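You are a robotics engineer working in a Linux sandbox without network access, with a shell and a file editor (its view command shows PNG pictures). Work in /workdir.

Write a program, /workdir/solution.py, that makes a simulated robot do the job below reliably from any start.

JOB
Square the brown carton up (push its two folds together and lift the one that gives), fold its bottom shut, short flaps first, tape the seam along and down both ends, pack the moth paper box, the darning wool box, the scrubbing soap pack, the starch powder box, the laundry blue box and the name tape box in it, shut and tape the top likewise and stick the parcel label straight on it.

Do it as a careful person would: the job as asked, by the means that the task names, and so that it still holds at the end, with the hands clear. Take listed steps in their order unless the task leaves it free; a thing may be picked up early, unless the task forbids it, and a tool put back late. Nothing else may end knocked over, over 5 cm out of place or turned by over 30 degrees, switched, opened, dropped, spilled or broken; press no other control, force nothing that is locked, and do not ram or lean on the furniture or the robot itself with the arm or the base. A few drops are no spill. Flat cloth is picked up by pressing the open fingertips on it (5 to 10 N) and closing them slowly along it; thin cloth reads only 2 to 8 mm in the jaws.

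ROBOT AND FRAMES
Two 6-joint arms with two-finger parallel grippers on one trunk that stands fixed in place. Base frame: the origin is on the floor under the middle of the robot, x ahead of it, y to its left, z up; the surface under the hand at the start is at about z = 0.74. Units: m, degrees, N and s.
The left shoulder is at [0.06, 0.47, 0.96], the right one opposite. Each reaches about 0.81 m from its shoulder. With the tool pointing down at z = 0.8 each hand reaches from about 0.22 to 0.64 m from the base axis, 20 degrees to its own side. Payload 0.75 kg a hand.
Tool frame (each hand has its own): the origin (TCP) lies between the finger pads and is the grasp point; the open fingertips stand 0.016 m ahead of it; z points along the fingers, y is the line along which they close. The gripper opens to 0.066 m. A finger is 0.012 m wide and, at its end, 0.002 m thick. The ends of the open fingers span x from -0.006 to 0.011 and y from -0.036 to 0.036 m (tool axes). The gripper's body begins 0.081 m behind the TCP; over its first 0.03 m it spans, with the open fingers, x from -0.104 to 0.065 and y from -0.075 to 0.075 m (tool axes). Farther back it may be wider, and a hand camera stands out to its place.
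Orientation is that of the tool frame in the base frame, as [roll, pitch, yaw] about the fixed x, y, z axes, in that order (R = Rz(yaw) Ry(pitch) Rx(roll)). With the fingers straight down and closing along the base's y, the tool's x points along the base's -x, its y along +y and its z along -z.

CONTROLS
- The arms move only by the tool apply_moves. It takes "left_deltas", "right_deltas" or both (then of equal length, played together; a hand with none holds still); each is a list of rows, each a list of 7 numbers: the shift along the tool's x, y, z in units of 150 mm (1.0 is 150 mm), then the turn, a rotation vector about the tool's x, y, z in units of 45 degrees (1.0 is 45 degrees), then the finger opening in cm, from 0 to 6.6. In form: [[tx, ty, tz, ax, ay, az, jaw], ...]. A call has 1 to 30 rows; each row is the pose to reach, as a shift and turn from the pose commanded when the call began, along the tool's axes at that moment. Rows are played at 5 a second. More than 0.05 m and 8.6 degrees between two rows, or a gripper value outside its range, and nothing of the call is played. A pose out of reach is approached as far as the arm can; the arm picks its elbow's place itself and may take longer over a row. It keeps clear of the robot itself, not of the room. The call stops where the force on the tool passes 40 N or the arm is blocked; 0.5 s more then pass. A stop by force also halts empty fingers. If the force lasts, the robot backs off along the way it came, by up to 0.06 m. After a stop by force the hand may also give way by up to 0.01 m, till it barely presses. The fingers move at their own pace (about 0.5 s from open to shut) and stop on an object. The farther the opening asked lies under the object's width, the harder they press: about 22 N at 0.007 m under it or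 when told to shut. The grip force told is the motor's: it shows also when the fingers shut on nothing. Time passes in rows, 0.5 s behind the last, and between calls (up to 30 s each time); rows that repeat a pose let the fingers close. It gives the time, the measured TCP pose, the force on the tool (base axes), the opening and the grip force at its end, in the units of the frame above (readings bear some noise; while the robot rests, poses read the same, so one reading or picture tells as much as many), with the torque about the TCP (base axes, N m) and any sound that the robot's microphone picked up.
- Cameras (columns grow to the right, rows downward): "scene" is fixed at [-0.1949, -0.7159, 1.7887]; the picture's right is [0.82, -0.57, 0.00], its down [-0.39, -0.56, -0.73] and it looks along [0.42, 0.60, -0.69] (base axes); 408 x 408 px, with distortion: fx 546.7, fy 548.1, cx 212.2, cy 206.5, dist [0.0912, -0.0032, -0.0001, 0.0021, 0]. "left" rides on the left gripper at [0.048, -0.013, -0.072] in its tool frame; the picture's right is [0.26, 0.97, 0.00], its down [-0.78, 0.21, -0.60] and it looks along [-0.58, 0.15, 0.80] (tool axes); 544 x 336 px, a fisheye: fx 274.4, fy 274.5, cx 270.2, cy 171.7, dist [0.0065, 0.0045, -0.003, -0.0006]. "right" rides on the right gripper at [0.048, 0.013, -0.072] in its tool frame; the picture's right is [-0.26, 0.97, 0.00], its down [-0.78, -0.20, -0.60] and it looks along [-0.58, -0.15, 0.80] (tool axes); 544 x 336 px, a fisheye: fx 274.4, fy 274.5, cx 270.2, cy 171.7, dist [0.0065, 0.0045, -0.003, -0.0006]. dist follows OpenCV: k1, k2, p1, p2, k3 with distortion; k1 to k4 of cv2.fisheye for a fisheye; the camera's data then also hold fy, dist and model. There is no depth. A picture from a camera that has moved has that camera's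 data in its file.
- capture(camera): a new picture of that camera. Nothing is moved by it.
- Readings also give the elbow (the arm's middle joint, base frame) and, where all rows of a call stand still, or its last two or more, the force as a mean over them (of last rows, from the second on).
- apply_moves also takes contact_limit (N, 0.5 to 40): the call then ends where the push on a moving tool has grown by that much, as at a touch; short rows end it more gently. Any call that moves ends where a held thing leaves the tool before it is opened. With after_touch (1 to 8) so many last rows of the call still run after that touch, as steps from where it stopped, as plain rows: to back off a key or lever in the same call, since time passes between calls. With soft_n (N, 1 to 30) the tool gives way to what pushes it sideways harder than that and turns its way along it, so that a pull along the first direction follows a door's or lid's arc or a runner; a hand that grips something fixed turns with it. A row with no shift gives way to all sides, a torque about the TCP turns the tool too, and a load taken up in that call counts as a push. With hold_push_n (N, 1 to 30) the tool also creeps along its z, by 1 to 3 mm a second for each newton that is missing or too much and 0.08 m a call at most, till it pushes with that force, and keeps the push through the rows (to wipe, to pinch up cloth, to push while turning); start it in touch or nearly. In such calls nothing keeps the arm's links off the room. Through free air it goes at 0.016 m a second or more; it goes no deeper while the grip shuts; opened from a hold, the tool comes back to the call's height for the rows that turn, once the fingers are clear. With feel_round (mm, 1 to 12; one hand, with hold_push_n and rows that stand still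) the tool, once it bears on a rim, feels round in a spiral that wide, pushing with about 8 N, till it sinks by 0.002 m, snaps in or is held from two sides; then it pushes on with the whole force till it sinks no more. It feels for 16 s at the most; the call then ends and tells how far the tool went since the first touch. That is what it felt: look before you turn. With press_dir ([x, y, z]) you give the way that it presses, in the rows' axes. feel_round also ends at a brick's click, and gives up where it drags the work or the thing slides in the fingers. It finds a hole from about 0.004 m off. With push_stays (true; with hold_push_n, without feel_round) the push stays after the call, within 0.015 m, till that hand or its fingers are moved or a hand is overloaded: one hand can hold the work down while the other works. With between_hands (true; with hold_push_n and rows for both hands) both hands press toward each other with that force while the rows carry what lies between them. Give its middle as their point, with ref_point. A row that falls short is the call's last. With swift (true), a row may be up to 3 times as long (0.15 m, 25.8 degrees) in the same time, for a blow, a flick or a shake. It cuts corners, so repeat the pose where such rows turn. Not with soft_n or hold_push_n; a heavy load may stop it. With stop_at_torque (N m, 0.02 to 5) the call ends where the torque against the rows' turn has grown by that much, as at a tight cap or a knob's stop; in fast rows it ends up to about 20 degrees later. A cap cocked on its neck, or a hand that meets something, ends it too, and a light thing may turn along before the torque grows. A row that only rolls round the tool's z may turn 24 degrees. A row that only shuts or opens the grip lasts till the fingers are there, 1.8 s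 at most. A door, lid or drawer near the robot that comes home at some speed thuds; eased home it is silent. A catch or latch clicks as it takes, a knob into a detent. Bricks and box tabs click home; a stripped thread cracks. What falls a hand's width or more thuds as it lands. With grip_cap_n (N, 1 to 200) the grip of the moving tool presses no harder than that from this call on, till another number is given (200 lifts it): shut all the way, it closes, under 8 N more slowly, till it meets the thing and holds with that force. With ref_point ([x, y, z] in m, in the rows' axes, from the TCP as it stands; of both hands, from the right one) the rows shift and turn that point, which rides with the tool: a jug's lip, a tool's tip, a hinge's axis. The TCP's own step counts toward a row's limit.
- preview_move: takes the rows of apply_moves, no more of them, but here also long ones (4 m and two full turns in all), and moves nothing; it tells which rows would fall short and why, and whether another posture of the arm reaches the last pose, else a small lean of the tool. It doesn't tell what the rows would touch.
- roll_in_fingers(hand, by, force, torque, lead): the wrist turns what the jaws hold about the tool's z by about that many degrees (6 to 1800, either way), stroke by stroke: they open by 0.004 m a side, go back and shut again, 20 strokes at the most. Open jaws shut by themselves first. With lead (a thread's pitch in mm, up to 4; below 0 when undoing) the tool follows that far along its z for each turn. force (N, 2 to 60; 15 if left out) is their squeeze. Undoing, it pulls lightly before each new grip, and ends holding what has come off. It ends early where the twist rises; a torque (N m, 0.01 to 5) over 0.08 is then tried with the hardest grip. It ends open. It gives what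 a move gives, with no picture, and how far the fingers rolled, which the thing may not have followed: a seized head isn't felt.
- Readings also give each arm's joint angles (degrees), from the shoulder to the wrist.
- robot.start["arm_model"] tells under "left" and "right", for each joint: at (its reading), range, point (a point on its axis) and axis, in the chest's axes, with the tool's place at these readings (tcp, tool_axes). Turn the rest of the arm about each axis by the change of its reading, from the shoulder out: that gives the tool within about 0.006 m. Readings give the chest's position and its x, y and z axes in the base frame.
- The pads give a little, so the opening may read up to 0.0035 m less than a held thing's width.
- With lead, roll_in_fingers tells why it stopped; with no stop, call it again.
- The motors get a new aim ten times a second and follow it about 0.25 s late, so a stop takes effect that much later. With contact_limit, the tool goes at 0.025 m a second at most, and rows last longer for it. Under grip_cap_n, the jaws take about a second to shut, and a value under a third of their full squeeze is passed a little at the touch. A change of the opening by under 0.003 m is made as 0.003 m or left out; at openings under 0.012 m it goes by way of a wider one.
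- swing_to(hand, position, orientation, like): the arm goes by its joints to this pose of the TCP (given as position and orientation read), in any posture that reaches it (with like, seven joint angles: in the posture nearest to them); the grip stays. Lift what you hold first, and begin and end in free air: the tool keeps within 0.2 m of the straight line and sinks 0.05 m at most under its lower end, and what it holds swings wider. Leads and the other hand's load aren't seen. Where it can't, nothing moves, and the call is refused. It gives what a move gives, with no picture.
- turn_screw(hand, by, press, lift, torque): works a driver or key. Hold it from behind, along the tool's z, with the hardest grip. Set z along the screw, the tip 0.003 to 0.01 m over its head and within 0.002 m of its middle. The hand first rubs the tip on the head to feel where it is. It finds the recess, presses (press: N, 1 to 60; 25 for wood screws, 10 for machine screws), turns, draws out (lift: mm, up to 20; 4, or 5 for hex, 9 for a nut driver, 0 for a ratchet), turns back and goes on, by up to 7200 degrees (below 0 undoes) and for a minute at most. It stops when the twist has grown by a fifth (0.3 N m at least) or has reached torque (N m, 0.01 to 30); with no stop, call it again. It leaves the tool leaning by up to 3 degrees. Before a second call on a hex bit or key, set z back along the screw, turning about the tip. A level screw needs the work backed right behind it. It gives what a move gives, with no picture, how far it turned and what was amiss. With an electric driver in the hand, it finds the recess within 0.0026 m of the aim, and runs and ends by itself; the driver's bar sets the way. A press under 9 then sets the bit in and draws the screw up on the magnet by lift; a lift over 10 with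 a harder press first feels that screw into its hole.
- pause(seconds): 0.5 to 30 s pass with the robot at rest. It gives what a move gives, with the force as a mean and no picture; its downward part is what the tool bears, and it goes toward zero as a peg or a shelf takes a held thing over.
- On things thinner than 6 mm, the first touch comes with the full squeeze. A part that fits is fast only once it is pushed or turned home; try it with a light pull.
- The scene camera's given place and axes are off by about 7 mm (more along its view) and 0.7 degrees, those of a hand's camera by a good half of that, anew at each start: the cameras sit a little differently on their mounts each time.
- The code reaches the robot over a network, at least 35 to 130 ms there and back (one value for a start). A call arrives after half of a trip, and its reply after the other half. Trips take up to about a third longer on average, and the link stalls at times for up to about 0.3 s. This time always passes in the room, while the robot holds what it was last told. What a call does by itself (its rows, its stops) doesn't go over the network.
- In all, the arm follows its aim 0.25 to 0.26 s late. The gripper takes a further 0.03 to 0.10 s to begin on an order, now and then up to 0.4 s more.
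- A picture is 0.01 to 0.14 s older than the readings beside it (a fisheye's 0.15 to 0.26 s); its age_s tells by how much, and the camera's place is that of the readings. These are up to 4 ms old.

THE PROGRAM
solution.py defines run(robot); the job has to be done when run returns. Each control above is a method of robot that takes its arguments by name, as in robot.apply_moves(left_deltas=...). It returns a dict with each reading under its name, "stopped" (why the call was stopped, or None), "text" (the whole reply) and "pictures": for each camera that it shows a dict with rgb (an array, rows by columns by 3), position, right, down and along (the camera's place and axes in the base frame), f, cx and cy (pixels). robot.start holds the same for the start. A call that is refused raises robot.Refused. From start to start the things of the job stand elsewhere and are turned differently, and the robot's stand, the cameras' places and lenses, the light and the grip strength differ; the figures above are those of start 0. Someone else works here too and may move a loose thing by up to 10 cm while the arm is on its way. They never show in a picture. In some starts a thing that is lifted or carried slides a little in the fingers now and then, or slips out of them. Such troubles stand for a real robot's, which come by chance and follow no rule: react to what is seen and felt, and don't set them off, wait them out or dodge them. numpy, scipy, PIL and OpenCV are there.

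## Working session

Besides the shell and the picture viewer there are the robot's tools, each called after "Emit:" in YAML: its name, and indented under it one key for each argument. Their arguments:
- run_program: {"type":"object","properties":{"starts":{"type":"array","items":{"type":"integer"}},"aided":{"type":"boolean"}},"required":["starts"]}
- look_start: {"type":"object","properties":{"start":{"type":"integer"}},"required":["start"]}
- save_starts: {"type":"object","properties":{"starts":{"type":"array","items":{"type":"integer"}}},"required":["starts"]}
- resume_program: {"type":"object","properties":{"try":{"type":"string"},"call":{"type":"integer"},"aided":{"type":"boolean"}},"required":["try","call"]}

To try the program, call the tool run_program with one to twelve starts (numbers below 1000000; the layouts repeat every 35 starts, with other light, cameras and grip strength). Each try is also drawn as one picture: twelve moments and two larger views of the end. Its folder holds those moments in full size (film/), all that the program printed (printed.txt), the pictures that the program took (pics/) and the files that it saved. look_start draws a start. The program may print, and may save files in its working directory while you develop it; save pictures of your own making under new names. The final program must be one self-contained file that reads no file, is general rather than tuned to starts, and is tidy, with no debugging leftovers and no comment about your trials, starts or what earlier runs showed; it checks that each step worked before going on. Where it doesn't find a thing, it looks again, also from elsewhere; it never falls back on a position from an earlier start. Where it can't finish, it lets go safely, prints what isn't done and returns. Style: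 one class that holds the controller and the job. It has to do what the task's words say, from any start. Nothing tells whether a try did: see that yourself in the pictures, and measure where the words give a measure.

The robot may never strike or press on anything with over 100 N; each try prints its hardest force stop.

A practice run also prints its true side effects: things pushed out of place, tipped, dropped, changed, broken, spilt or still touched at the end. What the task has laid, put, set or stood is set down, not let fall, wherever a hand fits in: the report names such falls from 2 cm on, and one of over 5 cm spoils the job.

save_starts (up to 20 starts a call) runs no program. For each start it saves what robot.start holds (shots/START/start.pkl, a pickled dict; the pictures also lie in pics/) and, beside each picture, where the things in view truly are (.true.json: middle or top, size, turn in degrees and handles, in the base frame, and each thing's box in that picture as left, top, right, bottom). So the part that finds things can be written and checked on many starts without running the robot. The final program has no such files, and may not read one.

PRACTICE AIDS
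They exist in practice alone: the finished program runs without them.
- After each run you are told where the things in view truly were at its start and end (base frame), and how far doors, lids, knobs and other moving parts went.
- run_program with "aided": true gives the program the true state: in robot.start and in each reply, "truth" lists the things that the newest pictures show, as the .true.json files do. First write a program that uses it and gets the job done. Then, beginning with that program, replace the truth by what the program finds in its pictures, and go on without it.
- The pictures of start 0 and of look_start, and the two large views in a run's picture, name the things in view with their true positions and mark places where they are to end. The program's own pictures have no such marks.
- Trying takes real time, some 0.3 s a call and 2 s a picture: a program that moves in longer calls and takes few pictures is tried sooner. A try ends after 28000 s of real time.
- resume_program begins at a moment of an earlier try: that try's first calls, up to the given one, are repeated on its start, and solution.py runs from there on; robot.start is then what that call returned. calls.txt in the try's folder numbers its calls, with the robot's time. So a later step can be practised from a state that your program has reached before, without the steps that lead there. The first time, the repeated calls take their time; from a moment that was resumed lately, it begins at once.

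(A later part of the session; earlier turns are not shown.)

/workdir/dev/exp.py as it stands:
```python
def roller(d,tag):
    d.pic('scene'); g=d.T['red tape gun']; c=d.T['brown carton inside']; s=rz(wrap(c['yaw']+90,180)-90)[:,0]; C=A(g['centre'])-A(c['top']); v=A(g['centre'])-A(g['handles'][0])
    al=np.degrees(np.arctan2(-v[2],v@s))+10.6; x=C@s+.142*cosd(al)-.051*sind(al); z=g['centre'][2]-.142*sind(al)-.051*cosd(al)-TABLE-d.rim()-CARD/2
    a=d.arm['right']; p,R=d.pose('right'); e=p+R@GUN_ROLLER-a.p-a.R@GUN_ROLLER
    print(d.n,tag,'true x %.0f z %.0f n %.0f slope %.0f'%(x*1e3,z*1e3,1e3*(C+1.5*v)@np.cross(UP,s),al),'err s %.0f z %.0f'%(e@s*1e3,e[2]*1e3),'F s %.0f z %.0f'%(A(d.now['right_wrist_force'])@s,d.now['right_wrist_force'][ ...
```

Emit:
run_program:
  starts: [5,16,2,22]
  aided: true

```text
start 5: the program ran to its end; ended at 1698 s after 714 calls; force stops 0; side effects: none; picture: runs/082_start5/film.png
truly, at the start (base frame, m): brown carton middle [0.403, 0.074, 0.742], turned -79.0 degrees; moth paper box middle [0.477, 0.498, 0.752], turned 127.0 degrees; brown carton inside top [0.359, 0.066, 0.828], turned -79.0 degrees; darning wool box middle [0.687, 0.393, 0.755], turned 31.0 degrees; scrubbing soap pack middle [0.443, 0.347, 0.757], turned 75.0 degrees; starch powder box middle [0.604, 0.106, 0.759], turned -163.0 degrees; laundry blue box middle [0.366, 0.48, 0.755], turned -98.0 degrees; name tape box middle [0.585, 0.244, 0.753], turned 147.0 degrees; parcel label middle [0.446, -0.499, 0.815], turned -71.0 degrees; brown carton front bottom flap middle [0.311, 0.057, 0.742], turned to 0.0 degrees (shut 90.0, open 0.0); brown carton left bottom flap middle [0.308, 0.092, 0.749], turned to 0.0 degrees (shut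 90.0, open 0.0); brown carton back bottom flap middle [0.342, -0.11, 0.752], turned to 0.0 degrees (shut 90.0, open 0.0); brown carton left wall middle [0.396, 0.109, 0.749], turned to 2.0 degrees (shut 90.0, open 0.0); brown carton back wall middle [0.434, -0.093, 0.752], turned to 178.0 degrees (shut 90.0, open 0.0); brown carton left top flap middle [0.485, 0.125, 0.749], turned to 0.0 degrees (shut 90.0, open 0.0); brown carton front top flap middle [0.495, 0.092, 0.742], turned to 0.0 degrees (shut 90.0, open 0.0)
truly, at the end (base frame, m): brown carton middle [0.494, -0.136, 0.792], turned -77.0 degrees; name tape box middle [0.585, 0.244, 0.753], turned 147.0 degrees; parcel label middle [0.377, -0.207, 0.845], turned 13.0 degrees; label feeder middle [0.47, -0.49, 0.777], turned -71.0 degrees; brown carton right top flap middle [0.427, -0.234, 0.839], turned to 90.0 degrees (shut 90.0, open 0.0); brown carton right wall middle [0.437, -0.276, 0.792], turned to 88.7 degrees (shut 90.0, open 0.0); brown carton back top flap middle [0.368, -0.169, 0.843], turned to 90.3 degrees (shut 90.0, open 0.0); brown carton back wall middle [0.326, -0.178, 0.792], turned to 91.3 degrees (shut 90.0, open 0.0); brown carton front top flap middle [0.452, -0.146, 0.843], turned to 90.2 degrees (shut 90.0, open 0.0)
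truly, parts that move: brown carton front bottom flap turns from 90 (shut) to 0 (open) degrees: 0 at the start, -46.8 to 90.3 on the way, 90 at the end; brown carton left bottom flap turns from 90 (shut) to 0 (open) degrees: 0 at the start, 0 to 150.2 on the way, 89.7 at the end; brown carton back bottom flap turns from 90 (shut) to 0 (open) degrees: 0 at the start, -56.8 to 90.3 on the way, 90 at the end; brown carton left wall turns from 90 (shut) to 0 (open) degrees: 2 at the start, 2 to 135 on the way, 88.7 at the end; brown carton back wall turns from 90 (shut) to 0 (open) degrees: 178 at the start, 45 to 178 on the way, 91.3 at the end; brown carton left top flap turns from 90 (shut) to 0 (open) degrees: 0 at the start, 0 to 105.5 on the way, 90 at the end; brown carton front top flap turns from 90 (shut) to 0 (open) degrees: 0 at the start, -48.4 to 90.3 on the way, 90.2 at the end; brown carton back top flap turns from 90 (shut) to 0 (open) degrees: 0 at the start, -56 to 90.3 on the way, 90.3 at the end

start 16: the program ran to its end; ended at 742 s after 307 calls; force stops 0; side effects: none; picture: runs/082_start16/film.png
truly, at the start (base frame, m): brown carton middle [0.371, 0.072, 0.742], turned -75.0 degrees; moth paper box middle [0.528, 0.353, 0.752], turned -139.0 degrees; brown carton inside top [0.328, 0.06, 0.828], turned -75.0 degrees; darning wool box middle [0.358, 0.374, 0.755], turned 56.0 degrees; scrubbing soap pack middle [0.502, 0.463, 0.757], turned -179.0 degrees; starch powder box middle [0.644, 0.333, 0.759], turned 98.0 degrees; laundry blue box middle [0.343, 0.527, 0.755], turned -25.0 degrees; name tape box middle [0.505, 0.26, 0.753], turned 174.0 degrees; parcel label middle [0.373, -0.483, 0.815], turned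 -115.0 degrees; brown carton front bottom flap middle [0.281, 0.047, 0.742], turned to 0.0 degrees (shut 90.0, open 0.0); brown carton left bottom flap middle [0.275, 0.082, 0.749], turned to 0.0 degrees (shut 90.0, open 0.0); brown carton back bottom flap middle [0.325, -0.117, 0.752], turned to 0.0 degrees (shut 90.0, open 0.0); brown carton left wall middle [0.362, 0.105, 0.749], turned to 2.0 degrees (shut 90.0, open 0.0); brown carton back wall middle [0.416, -0.092, 0.752], turned to 178.0 degrees (shut 90.0, open 0.0); brown carton front top flap middle [0.462, 0.096, 0.742], turned to 0.0 degrees (shut 90.0, open 0.0); brown carton left top flap middle [0.449, 0.129, 0.749], turned to 0.0 degrees (shut 90.0, open 0.0)
truly, at the end (base frame, m): brown carton middle [0.299, 0.012, 0.876], turned -82.0 degrees; moth paper box middle [0.528, 0.353, 0.752], turned -139.0 degrees; brown carton inside top [0.385, 0.024, 0.921], turned -82.0 degrees; darning wool box middle [0.358, 0.374, 0.755], turned 56.0 degrees; scrubbing soap pack middle [0.492, 0.54, 0.757], turned 159.0 degrees; starch powder box middle [0.644, 0.333, 0.759], turned 98.0 degrees; laundry blue box middle [0.343, 0.527, 0.755], turned -25.0 degrees; name tape box middle [0.505, 0.26, 0.753], turned 174.0 degrees; parcel label middle [0.371, -0.484, 0.815], turned -114.0 degrees; label feeder middle [0.395, -0.495, 0.777], turned -114.0 degrees; red tape gun middle [0.482, -0.394, 0.769], turned -16.0 degrees; brown carton left wall middle [0.369, 0.142, 0.876], turned to 88.1 degrees (shut 90.0, open 0.0); brown carton left bottom flap middle [0.373, 0.099, 0.923], turned to 90.7 degrees (shut 90.0, open 0.0); brown carton right wall middle [0.402, -0.1, 0.876], turned to 88.1 degrees (shut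 90.0, open 0.0); brown carton left top flap middle [0.369, 0.142, 0.787], turned to 0.0 degrees (shut 90.0, open 0.0)
truly, parts that move: brown carton front bottom flap turns from 90 (shut) to 0 (open) degrees: 0 at the start, -48.6 to 90.3 on the way, 53.3 at the end; brown carton left bottom flap turns from 90 (shut) to 0 (open) degrees: 0 at the start, 0 to 149.1 on the way, 90.7 at the end; brown carton back bottom flap turns from 90 (shut) to 0 (open) degrees: 0 at the start, -51 to 90.3 on the way, 53.3 at the end; brown carton left wall turns from 90 (shut) to 0 (open) degrees: 2 at the start, 2 to 135 on the way, 88.1 at the end; brown carton back wall turns from 90 (shut) to 0 (open) degrees: 178 at the start, 45 to 178 on the way, 91.9 at the end; brown carton front top flap turns from 90 (shut) to 0 (open) degrees: 0 at the start, -1.7 to 0 on the way, -0.1 at the end; brown carton left top flap turns from 90 (shut) to 0 (open) degrees: 0 at the start, 0 to 0 on the way, 0 at the end; brown carton back top flap turns from 90 (shut) to 0 (open) degrees: 0 at the start, -2.9 to 1.1 on the way, 0.7 at the end

start 2: the program ran to its end; ended at 1648 s after 741 calls; force stops 0; side effects: none; picture: runs/082_start2/film.png
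truly, at the start (base frame, m): brown carton middle [0.408, 0.157, 0.742], turned -92.0 degrees; moth paper box middle [0.739, 0.522, 0.752], turned -4.0 degrees; brown carton inside top [0.364, 0.159, 0.828], turned -92.0 degrees; darning wool box middle [0.42, 0.599, 0.755], turned -150.0 degrees; scrubbing soap pack middle [0.442, 0.442, 0.757], turned -57.0 degrees; starch powder box middle [0.582, 0.351, 0.759], turned 9.0 degrees; laundry blue box middle [0.317, 0.37, 0.755], turned 131.0 degrees; name tape box middle [0.683, 0.332, 0.753], turned 87.0 degrees; parcel label middle [0.579, -0.385, 0.815], turned -115.0 degrees; brown carton back bottom flap middle [0.309, -0.01, 0.752], turned to 0.0 degrees (shut 90.0, open 0.0); brown carton back wall middle [0.403, -0.013, 0.752], turned to 178.0 degrees (shut 90.0, open 0.0); brown carton front bottom flap middle [0.314, 0.16, 0.742], turned to 0.0 degrees (shut 90.0, open 0.0); brown carton left bottom flap middle [0.319, 0.195, 0.749], turned to 0.0 degrees (shut 90.0, open 0.0); brown carton back top flap middle [0.496, -0.016, 0.752], turned to 0.0 degrees (shut 90.0, open 0.0); brown carton left wall middle [0.409, 0.192, 0.749], turned to 2.0 degrees (shut 90.0, open 0.0); brown carton front top flap middle [0.502, 0.154, 0.742], turned to 0.0 degrees (shut 90.0, open 0.0)
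truly, at the end (base frame, m): brown carton middle [0.466, 0.04, 0.876], turned 94.0 degrees; moth paper box middle [0.329, 0.513, 0.752], turned -112.0 degrees; brown carton inside top [0.379, 0.034, 0.921], turned 94.0 degrees; darning wool box middle [0.539, 0.514, 0.755], turned 154.0 degrees; scrubbing soap pack middle [0.36, 0.664, 0.757], turned 62.0 degrees; starch powder box middle [0.54, 0.633, 0.759], turned -12.0 degrees; laundry blue box middle [0.317, 0.37, 0.755], turned 131.0 degrees; name tape box middle [0.607, 0.336, 0.753], turned 87.0 degrees; parcel label middle [0.579, -0.385, 0.815], turned -115.0 degrees; red tape gun middle [0.41, -0.332, 0.767], turned 120.0 degrees; brown carton right wall middle [0.371, 0.156, 0.876], turned to 89.4 degrees (shut 90.0, open 0.0); brown carton right bottom flap middle [0.374, 0.113, 0.922], turned to 92.0 degrees (shut 90.0, open 0.0); label feeder middle [0.603, -0.396, 0.777], turned -115.0 degrees; brown carton right top flap middle [0.371, 0.156, 0.787], turned to -0.0 degrees (shut 90.0, open 0.0); brown carton left wall middle [0.387, -0.087, 0.876], turned to 89.4 degrees (shut 90.0, open 0.0)
truly, parts that move: brown carton back bottom flap turns from 90 (shut) to 0 (open) degrees: 0 at the start, -52.4 to 90.4 on the way, 90.4 at the end; brown carton back wall turns from 90 (shut) to 0 (open) degrees: 178 at the start, 45 to 178 on the way, 90.6 at the end; brown carton front bottom flap turns from 90 (shut) to 0 (open) degrees: 0 at the start, -52.5 to 90.4 on the way, 90.4 at the end; brown carton left bottom flap turns from 90 (shut) to 0 (open) degrees: 0 at the start, 0 to 151.6 on the way, 92.5 at the end; brown carton back top flap turns from 90 (shut) to 0 (open) degrees: 0 at the start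, -2.6 to 0.8 on the way, -1.2 at the end; brown carton left wall turns from 90 (shut) to 0 (open) degrees: 2 at the start, 2 to 135 on the way, 89.4 at the end; brown carton front top flap turns from 90 (shut) to 0 (open) degrees: 0 at the start, -2.4 to 1.6 on the way, 0.9 at the end; brown carton left top flap turns from 90 (shut) to 0 (open) degrees: 0 at the start, 0 to 0 on the way, -0 at the end

start 22: the program ran to its end; ended at 1247 s after 576 calls; force stops 0; side effects: none; picture: runs/082_start22/film.png
truly, at the start (base frame, m): brown carton middle [0.393, 0.11, 0.742], turned -84.0 degrees; moth paper box middle [0.629, 0.399, 0.752], turned -114.0 degrees; brown carton inside top [0.349, 0.106, 0.828], turned -84.0 degrees; darning wool box middle [0.343, 0.349, 0.755], turned 153.0 degrees; scrubbing soap pack middle [0.455, 0.317, 0.757], turned 58.0 degrees; starch powder box middle [0.459, 0.475, 0.759], turned -84.0 degrees; laundry blue box middle [0.596, 0.5, 0.755], turned -176.0 degrees; name tape box middle [0.641, 0.158, 0.753], turned -128.0 degrees; parcel label middle [0.501, -0.456, 0.815], turned -89.0 degrees; brown carton back bottom flap middle [0.318, -0.068, 0.752], turned to 0.0 degrees (shut 90.0, open 0.0); brown carton front bottom flap middle [0.3, 0.101, 0.742], turned to 0.0 degrees (shut 90.0, open 0.0); brown carton left bottom flap middle [0.3, 0.136, 0.749], turned to 0.0 degrees (shut 90.0, open 0.0); brown carton back wall middle [0.411, -0.059, 0.752], turned to 178.0 degrees (shut 90.0, open 0.0); brown carton left wall middle [0.39, 0.145, 0.749], turned to 2.0 degrees (shut 90.0, open 0.0); brown carton back top flap middle [0.504, -0.049, 0.752], turned to 0.0 degrees (shut 90.0, open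 0.0); brown carton front top flap middle [0.487, 0.12, 0.742], turned to 0.0 degrees (shut 90.0, open 0.0)
truly, at the end (base frame, m): brown carton middle [0.286, 0.032, 0.876], turned -84.0 degrees; moth paper box middle [0.629, 0.399, 0.752], turned -114.0 degrees; brown carton inside top [0.372, 0.042, 0.921], turned -84.0 degrees; darning wool box middle [0.329, 0.421, 0.755], turned -160.0 degrees; scrubbing soap pack middle [0.455, 0.317, 0.757], turned 58.0 degrees; starch powder box middle [0.459, 0.475, 0.759], turned -84.0 degrees; laundry blue box middle [0.596, 0.5, 0.755], turned -176.0 degrees; name tape box middle [0.359, 0.542, 0.753], turned 164.0 degrees; parcel label middle [0.502, -0.456, 0.815], turned -89.0 degrees; red tape gun middle [0.457, -0.371, 0.806], turned 120.0 degrees; label feeder middle [0.528, -0.456, 0.777], turned -89.0 degrees; brown carton left wall middle [0.36, 0.16, 0.876], turned to 87.8 degrees (shut 90.0, open 0.0); brown carton left bottom flap middle [0.363, 0.117, 0.923], turned to 90.9 degrees (shut 90.0, open 0.0); brown carton left top flap middle [0.359, 0.16, 0.787], turned to -0.0 degrees (shut 90.0, open 0.0); brown carton right wall middle [0.386, -0.082, 0.876], turned to 87.8 degrees (shut 90.0, open 0.0)
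truly, parts that move: brown carton back bottom flap turns from 90 (shut) to 0 (open) degrees: 0 at the start, -49 to 90.3 on the way, 53.4 at the end; brown carton front bottom flap turns from 90 (shut) to 0 (open) degrees: 0 at the start, -53.2 to 90.3 on the way, 53.4 at the end; brown carton left bottom flap turns from 90 (shut) to 0 (open) degrees: 0 at the start, 0 to 149.4 on the way, 90.9 at the end; brown carton back wall turns from 90 (shut) to 0 (open) degrees: 178 at the start, 45 to 178 on the way, 92.2 at the end; brown carton left wall turns from 90 (shut) to 0 (open) degrees: 2 at the start, 2 to 135 on the way, 87.8 at the end; brown carton back top flap turns from 90 (shut) to 0 (open) degrees: 0 at the start, -1.6 to 0.3 on the way, -1 at the end; brown carton front top flap turns from 90 (shut) to 0 (open) degrees: 0 at the start, -1.3 to 1.3 on the way, -1.3 at the end; brown carton left top flap turns from 90 (shut) to 0 (open) degrees: 0 at the start, 0 to 0 on the way, -0 at the end
```

```bash
cd /workdir; for r in runs/082*; do echo == $r; grep -E "^---|Mishap|Stopped|CRASH|Error|Failed|label|taped|!!|stopped in|thud" $r/log.txt | grep -v let_go | cut -c1-110 | sed 's/^--- \([a-z_]*\) call \([0-9]*\).*/[\1 \2]/' | tr '\n' ' '; echo; done
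```

```text
== runs/082_start16
[survey 0] [make_room 51] [square 86]   >> 127 stopped in row 7 (right hand): the held thing left the tool; the commanded pose is now the measured o [invert 135] [fold_flaps 147] [tape 204] [tape_half 204] Mishap: the fingers met something beside the tape gun. Mishap: the fingers met something beside the tape gun. Mishap: the fingers met something beside the tape gun. [tape_half 240] Mishap: the fingers met something beside the tape gun. Mishap: the fingers met something beside the tape gun. Mishap: the fingers met something beside the tape gun. [tape_half 273] Mishap: the fingers met something beside the tape gun. Mishap: the fingers met something beside the tape gun. Stopped: the fingers met something beside the tape gun. Not done: tape the bottom, turn it upright, pack it, f 
== runs/082_start2
[survey 0] [make_room 141] Mishap: the moth paper box has moved. [square 235]   >> 287 stopped in row 13 (right hand): the held thing left the tool; the commanded pose is now the measured  [invert 299] [fold_flaps 312] [tape 356] [tape_half 356]   taped 399 True [tape_half 413]   >> 451 heard: thud | stopped in row 6 (right hand): the held thing left the tool; the commanded pose is now  Mishap: the right arm was held up on its way: stopped in row 6 (right hand): the held thing left the tool; the Mishap: the tape gun was not found. Mishap: the tape gun was not found. [tape_half 523] Mishap: the tape gun was not found. Mishap: the tape gun was not found. Mishap: the tape gun was not found. [tape_half 631] Mishap: the tape gun was not found. Mishap: the tape gun was not found. Stopped: the tape gun was not found. Not done: tape the bottom, turn it upright, pack it, fold the top, tape t 
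== runs/082_start22
[survey 0] [make_room 89] [square 149]   >> 191 stopped in row 12 (right hand): the held thing left the tool; the commanded pose is now the measured  [invert 199] [fold_flaps 211] [tape 255] [tape_half 255]   >> 281 heard: thud | stopped in row 2 (right hand): the held thing left the tool; the commanded pose is now  Mishap: the tape gun slipped out. Mishap: the tape gun was not found. Mishap: the tape gun was not found. [tape_half 358] Mishap: the tape gun was not found. Mishap: the tape gun was not found. Mishap: the tape gun was not found. [tape_half 466] Mishap: the tape gun was not found. Mishap: the tape gun was not found. Stopped: the tape gun was not found. Not done: tape the bottom, turn it upright, pack it, fold the top, tape t 
== runs/082_start5
[survey 0]   !! 2 right REACH [make_room 50] [square 81]   >> 122 stopped in row 7 (right hand): the held thing left the tool; the commanded pose is now the measured o [invert 130] [fold_flaps 142] [tape 186] [tape_half 186]   taped 234 True [tape_half 248]   taped 306 True [set_upright 306] [pack 342] [fold_flaps 460] [tape 521] [tape_half 521]   taped 564 True [tape_half 578]   taped 639 True [stick_label 639]   label 659 True [0.001 -0.001 0.103] Mishap: the label is not on the carton. Mishap: the label is out of reach. Stopped: the label is out of reach. Not done: stick the label on, put the tape gun back. 
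```

```bash
cd /workdir
sed -n '/stick_label call/,$p' runs/082_start5/log.txt | grep -v CHECK | cut -c1-170 | head -30; ls runs/082_start5/v06[4-9]*.png runs/082_start5/v07*.png | tr '\n' ' '
```

```text
--- stick_label call 639 t=1554
  carton 643 [0.375 0.019] -87 wall 90 [90 90 90 90] views 2
   T  C[0.460 0.029 0.792] yaw-87.0 tilt90 bato=90 bawa=91 frto=90 in[0.373 0.024 0.748] y-87 leto=90 lewa=89 rito=90 riwa=89
  see 646 parcel l ok [0.441 -0.503] 19 err [-5 -4] -0 
  label 659 True [0.001 -0.001 0.103]
Mishap: the label is not on the carton.
--- let_go call 685 t=1640
  carton 693 [0.413 -0.161] -78 wall 89 [90 90 90 90] views 2
   T  C[0.494 -0.136 0.792] yaw-77.0 tilt90 babo=90 bato=90 bawa=91 frto=90 in[0.410 -0.155 0.748] y-77 lebo=90 leto=90 lewa=89
  see 696 parcel l ok [0.392 -0.194] -78 err [15 13] -1 
Mishap: the label is out of reach.
--- let_go call 696 t=1661
  carton 704 [0.412 -0.162] -77 wall 89 [90 90 90 90] views 2
   T  C[0.494 -0.136 0.792] yaw-77.0 tilt90 bato=90 bawa=91 frto=90 in[0.410 -0.155 0.748] y-77 lebo=90 leto=90 lewa=89 rito=90
  see 707 parcel l NONE
  see 709 parcel l NONE
  see 711 parcel l NONE
  see 713 parcel l ok [0.384 -0.206] -77 err [7 1] -0 
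Stopped: the label is out of reach. Not done: stick the label on, put the tape gun back.
runs/082_start5/v0641l.png runs/082_start5/v0643r.png runs/082_start5/v0646r.png runs/082_start5/v0659l.png runs/082_start5/v0685l.png runs/082_start5/v0687l.png runs/082_start5/v0689r.png runs/082_start5/v0691l.png runs/082_start5/v0693r.png runs/082_start5/v0696r.png runs/082_start5/v0698l.png runs/082_start5/v0700r.png runs/082_start5/v0702l.png runs/082_start5/v0704r.png runs/082_start5/v0707r.png runs/082_start5/v0709r.png runs/082_start5/v0711r.png runs/082_start5/v0713r.png 
```

View /workdir/runs/082_start5/film.png

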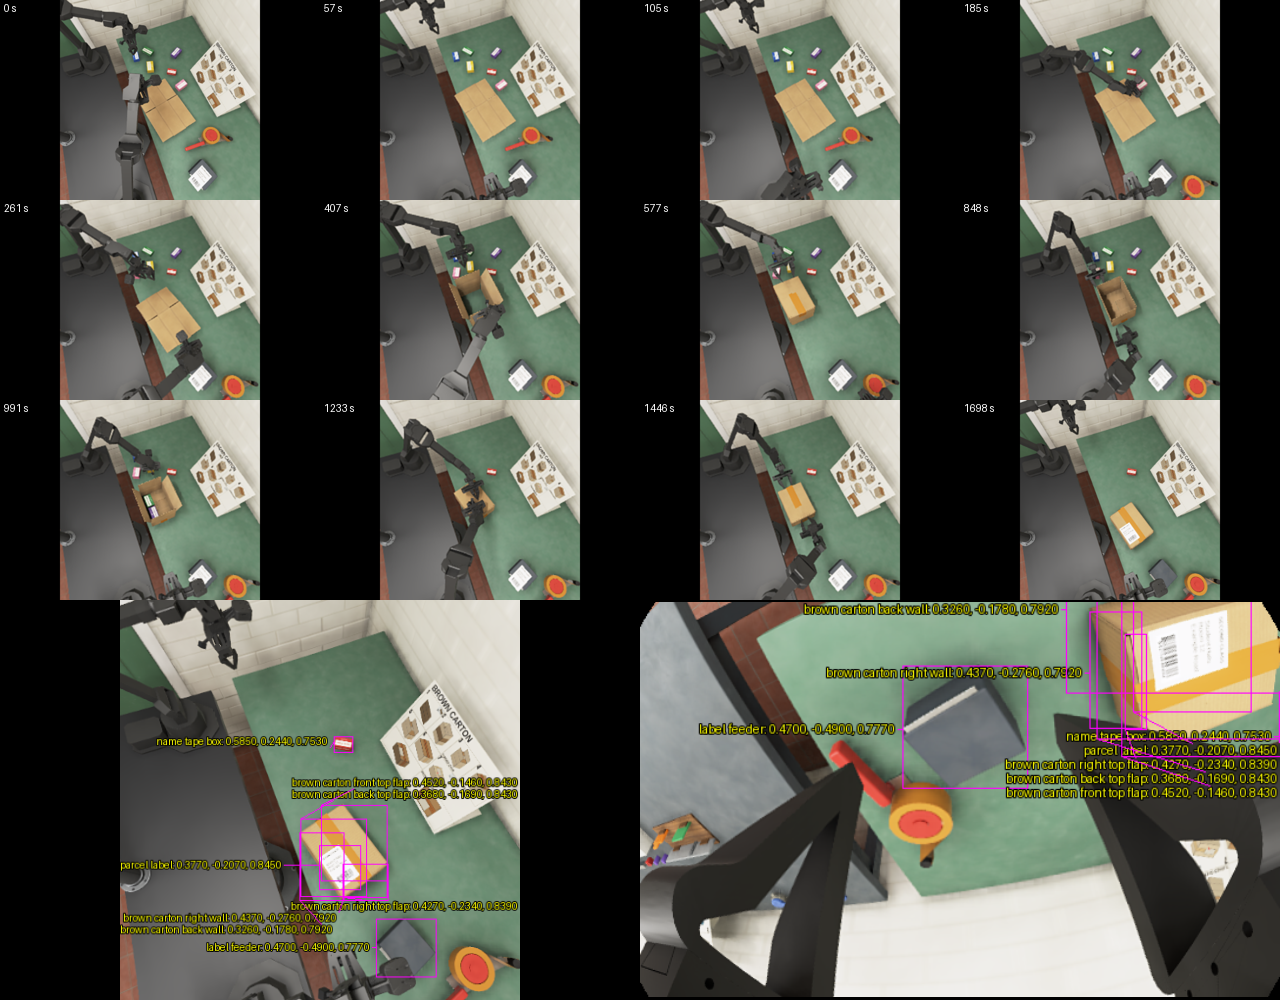

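```bash
cd /workdir; ls; wc -l src/*.py dev/*.py; cat dev/mk.sh dev/tail.py
```

```text
dev
pics
runs
shots
solution.py
src
start0
tmp
   112 src/00_head.py
   163 src/10_arm.py
   205 src/20_camera.py
   108 src/30_models.py
   127 src/35_poses.py
   245 src/40_control.py
   142 src/50_sight.py
   228 src/60_job.py
   196 src/62_square.py
   166 src/64_seal.py
   170 src/66_pack.py
     4 src/90_run.py
    28 dev/bench.py
    11 dev/data.py
    74 dev/dry.py
     5 dev/exp.py
   251 dev/exp_old.py
    17 dev/items.py
    23 dev/lay.py
   243 dev/lib.py
    18 dev/mont.py
    31 dev/off.py
    18 dev/plan.py
     3 dev/sub.py
   116 dev/tail.py
    23 dev/truepose.py
  2727 total
#!/bin/bash
# src/*.py + practice subclass + helper experiments + stdin -> solution.py
cd /workdir; cat src/*.py dev/tail.py dev/exp.py - > solution.py; python3 -c "import solution"


# ======================================================================= practice only
import pickle, json, os, builtins, traceback
A=np.array
def print(*a,**k):
    if os.path.exists('.link'):
        with open('log.txt','a') as f: builtins.print(*a,file=f)
    else: builtins.print(*a,**k)
def f3(v,n=3): return '['+' '.join(f'{x:.{n}f}' for x in v)+']'
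def conv(x,out):
    if out and isinstance(x,(Block,Aim)): return ('@'+type(x).__name__,*x)
    if not out and type(x) is tuple and x and isinstance(x[0],str) and x[0][0]=='@': return globals()[x[0][1:]](*x[1:])
    if type(x) is dict: return {k:conv(v,out) for k,v in x.items()}
    if type(x) is list: return [conv(v,out) for v in x]
    if type(x) is SimpleNamespace: return SimpleNamespace(**conv(vars(x),out))
    return x
class Dev(Packer):
    def __init__(s,robot,state=None):
        s.n=0; s.T={}; s.last=[]; s.loud=True; Packer.__init__(s,robot); s.note(robot.start)
        if state:
            st=conv(pickle.load(open('/workdir/runs/'+state+'.state','rb')),False); s.loud=True
            for h in HANDS: vars(s.arm[h]).update(vars(st['arm'][h]))
            vars(s.carton).update(vars(st.pop('carton'))); st.pop('arm'); s.__dict__.update(st)
            if 'B' in st: s.blocks={k:Block(*b) for k,b in st['B'].items()}
    def note(s,r):
        for t in r.get('truth') or []: s.T[t['name']]=t
    def call(s,name,**kw):
        r=Packer.call(s,name,**kw); s.n+=1; s.note(r); s.reply=r
        if name=='apply_moves':
            x=[l for l in r['text'].split('\n') if not l.startswith(('time','left_','right_','chest','left joints allow','right joints allow','stops so far'))]
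            if x and 'as much as was asked' not in x[0]: print('  >>',s.n,' | '.join(x)[:150])
        return r
    def play(s,tracks,**kw):
        for h,t in tracks.items():
            if not t: return None
            Q=A([s.arm[h].q]+[x[0] for x in t]); w=[]
            if min(margin(q) for q in Q)<1.5: w.append('LIMIT '+f3(min(Q,key=margin),0))
            if np.abs(np.diff(Q,axis=0)).max()>25: w.append('JUMP')
            if max(stretch(h,*forward(h,q)) for q in Q)>REACH-1e-4: w.append('REACH')
            if w: print('  !!',s.n,h,*w)
        q0={h:nearest(h,s.arm[h].q,*s.pose(h)) for h in tracks}; st=Packer.play(s,tracks,**kw)
        with open('data.pkl','ab') as f:
            for h in tracks: a=s.arm[h]; pickle.dump(dict(n=s.n,h=h,st=st,rows=len(tracks[h]),q=a.q,way=a.way,trim=a.trim,push=a.push,q0=q0[h],qm=nearest(h,a.q,*s.pose(h)),qc=nearest(h,a.q,*a.command),F=s.now[h+'_wrist_force']),f)
        if s.film and s.n>=s.film: s.snap('f')
        return st
    film=0
    def save(s,name):
        pickle.dump(conv({k:v for k,v in s.__dict__.items() if k not in('robot','now','reply')},True),open(name+'.state','wb')); print('CHECKPOINT',name,'call',s.n)
    def show(s,tag='',hands=HANDS):
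        for h in ([hands] if isinstance(hands,str) else hands):
            p,R=s.pose(h); a=s.arm[h]
            print(f"{s.n} {tag} {h[0].upper()} p{f3(p)} e{f3((p-a.p)*1000,0)} r{f3(rotvec(R@a.R.T),0)} F{f3(s.now[h+'_wrist_force'],0)} w{s.width(h)*1000:.1f} q{f3(a.q[3:],0)}")
    def capture(s,h):
        v=Packer.capture(s,h); s.last=s.reply.get('truth') or []; cv2.imwrite(f'v{s.n:04d}{h[0]}.png',s.reply['pictures'][h]['rgb'][:,:,::-1])
        pickle.dump(dict(hand=h,q=v.q,pic={k:x for k,x in s.reply['pictures'][h].items() if k!='rgb'},fault=s.arm[h].fault,truth=s.last,way=s.arm[h].way,load=s.arm[h].load,w=s.width(h),tag=getattr(s,'tag','')),open(f'v{s.n:04d}{h[0]}.pkl','wb')); v.n=s.n
        return v
    def pic(s,cam,name=None):
        r=s.call('capture',camera=cam); p=r['pictures'][cam]
        if name: s.keep(p,name,r.get('truth'))
        s.last=r.get('truth') or []
        return p
    def keep(s,p,name,truth=None):
        cv2.imwrite(f'{name}.png',p['rgb'][:,:,::-1]); json.dump({k:(v.tolist() if hasattr(v,'tolist') else v) for k,v in p.items() if k!='rgb'}|{'truth':truth,'read':{k:v for k,v in s.now.items() if k.startswith(('left_','right_'))}},open(name+'.json','w'))
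    def tell(s,tag=''):
        o=[]
        for t in s.last:
            n=t['name']
            if n=='brown carton': o.append(f"C{f3(t['centre'])} yaw{t['yaw']} tilt{t['tilt']}")
            elif n.startswith('brown carton') and 'now' in t and (abs(t['now'])>3 or 'wall' in n): o.append(''.join(w[:2] for w in n.split()[2:4])+f"={t['now']:.0f}")
            elif n=='brown carton inside': o.append('in'+f3(t['top'])+f" y{t['yaw']:.0f}")
            elif n=='red tape gun' and t['centre'][2]>0.772: o.append(f"G{f3(t['centre'])} yaw{t['yaw']} tilt{t['tilt']} h{t.get('handles')}")
        print('   T',tag,' '.join(sorted(o)))
    def wall(s):
        a=[180-t['now'] if 'back' in t['name'] else t['now'] for t in s.last if t['name'].endswith('wall') and 'now' in t]
        return a[0] if a else -1
    def snap(s,name,cams=('scene',)):
        seen={}
        for c in cams: s.pic(c,f'{s.n:03d}_{name}_{c[0]}'); seen.update({t['name']:t for t in s.last})
        s.last=list(seen.values()); s.tell(name)
    def accept(s,name,block):
        ok=Packer.accept(s,name,block); t=s.T.get('red '+name if name==GUN else name)
        if block is None: print('  see',s.n,name[:8],'NONE')
        elif t: print('  see',s.n,name[:8],'ok' if ok else 'REJ',f3(block.centre[:2]),'%.0f'%block.yaw,'err',f3((block.centre[:2]-t['centre'][:2])*1000,0),'%.0f'%wrap(block.yaw-t['yaw'],90),'' if name not in ITEMS or block.size[1]>.04 else 'ON SIDE')
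        else: print('  see',s.n,name[:8],'ok' if ok else 'REJ',f3(block.centre[:2]),'%.0f'%block.yaw)
        return ok
    def see_carton(s,*a,**k):
        V=Packer.see_carton(s,*a,**k); c=s.carton
        print('  carton',s.n,f3(c.pose[:2]),'%.0f'%c.pose[2],'wall %.0f'%c.wall,f3(s.upper_flaps(),0),'views',len(V)); s.tell()
        return V
    def steps(s,text):
        for st in text.split(','):
            st=st.strip(); s.insist(getattr(s,st)) if "(" not in st else (eval("s."+st.replace(";",",")), s.save(f"c{s.n}"))
    def insist(s,step,*a,**k):
        print(f"--- {step.__name__} call {s.n} t={s.now['time']:.0f}"); r=Packer.insist(s,step,*a,**dict(k,tries=s.TRIES))
        if step!=s.let_go and not any(x.put_back for x in s.arm.values()): s.save(f"c{s.n}")
        return r
    TRIES=3
    def travel(s,*a,**k):
        if s.n>s.LIMIT: raise KeyboardInterrupt
        return Packer.travel(s,*a,**k)
    LIMIT=1500
    def put_in(s,name):
        print('  put_in',name,s.n); Packer.put_in(s,name); s.save(f"c{s.n}")
    def contains(s,views,name):
        r=Packer.contains(s,views,name); t=s.T.get(name)
        if r or name in getattr(s,'tried',()): print('  contains',name[:8],r,t and (f3(t['centre']),t['yaw'],t.get('tilt')))
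        s.tried=getattr(s,'tried',())+(name,); return r
    def taped(s):
        r=Packer.taped(s); print('  taped',s.n,r); return r
    def see_label(s,held):
        r=Packer.see_label(s,held); print('  label',s.n,held,f3(r)); return r

def run(robot):
    try: trial(robot)
    except BaseException as e: print('CRASH','\n'.join(l for l in traceback.format_exc().split('\n') if '~~' not in l and '^^' not in l)[-900:])
```

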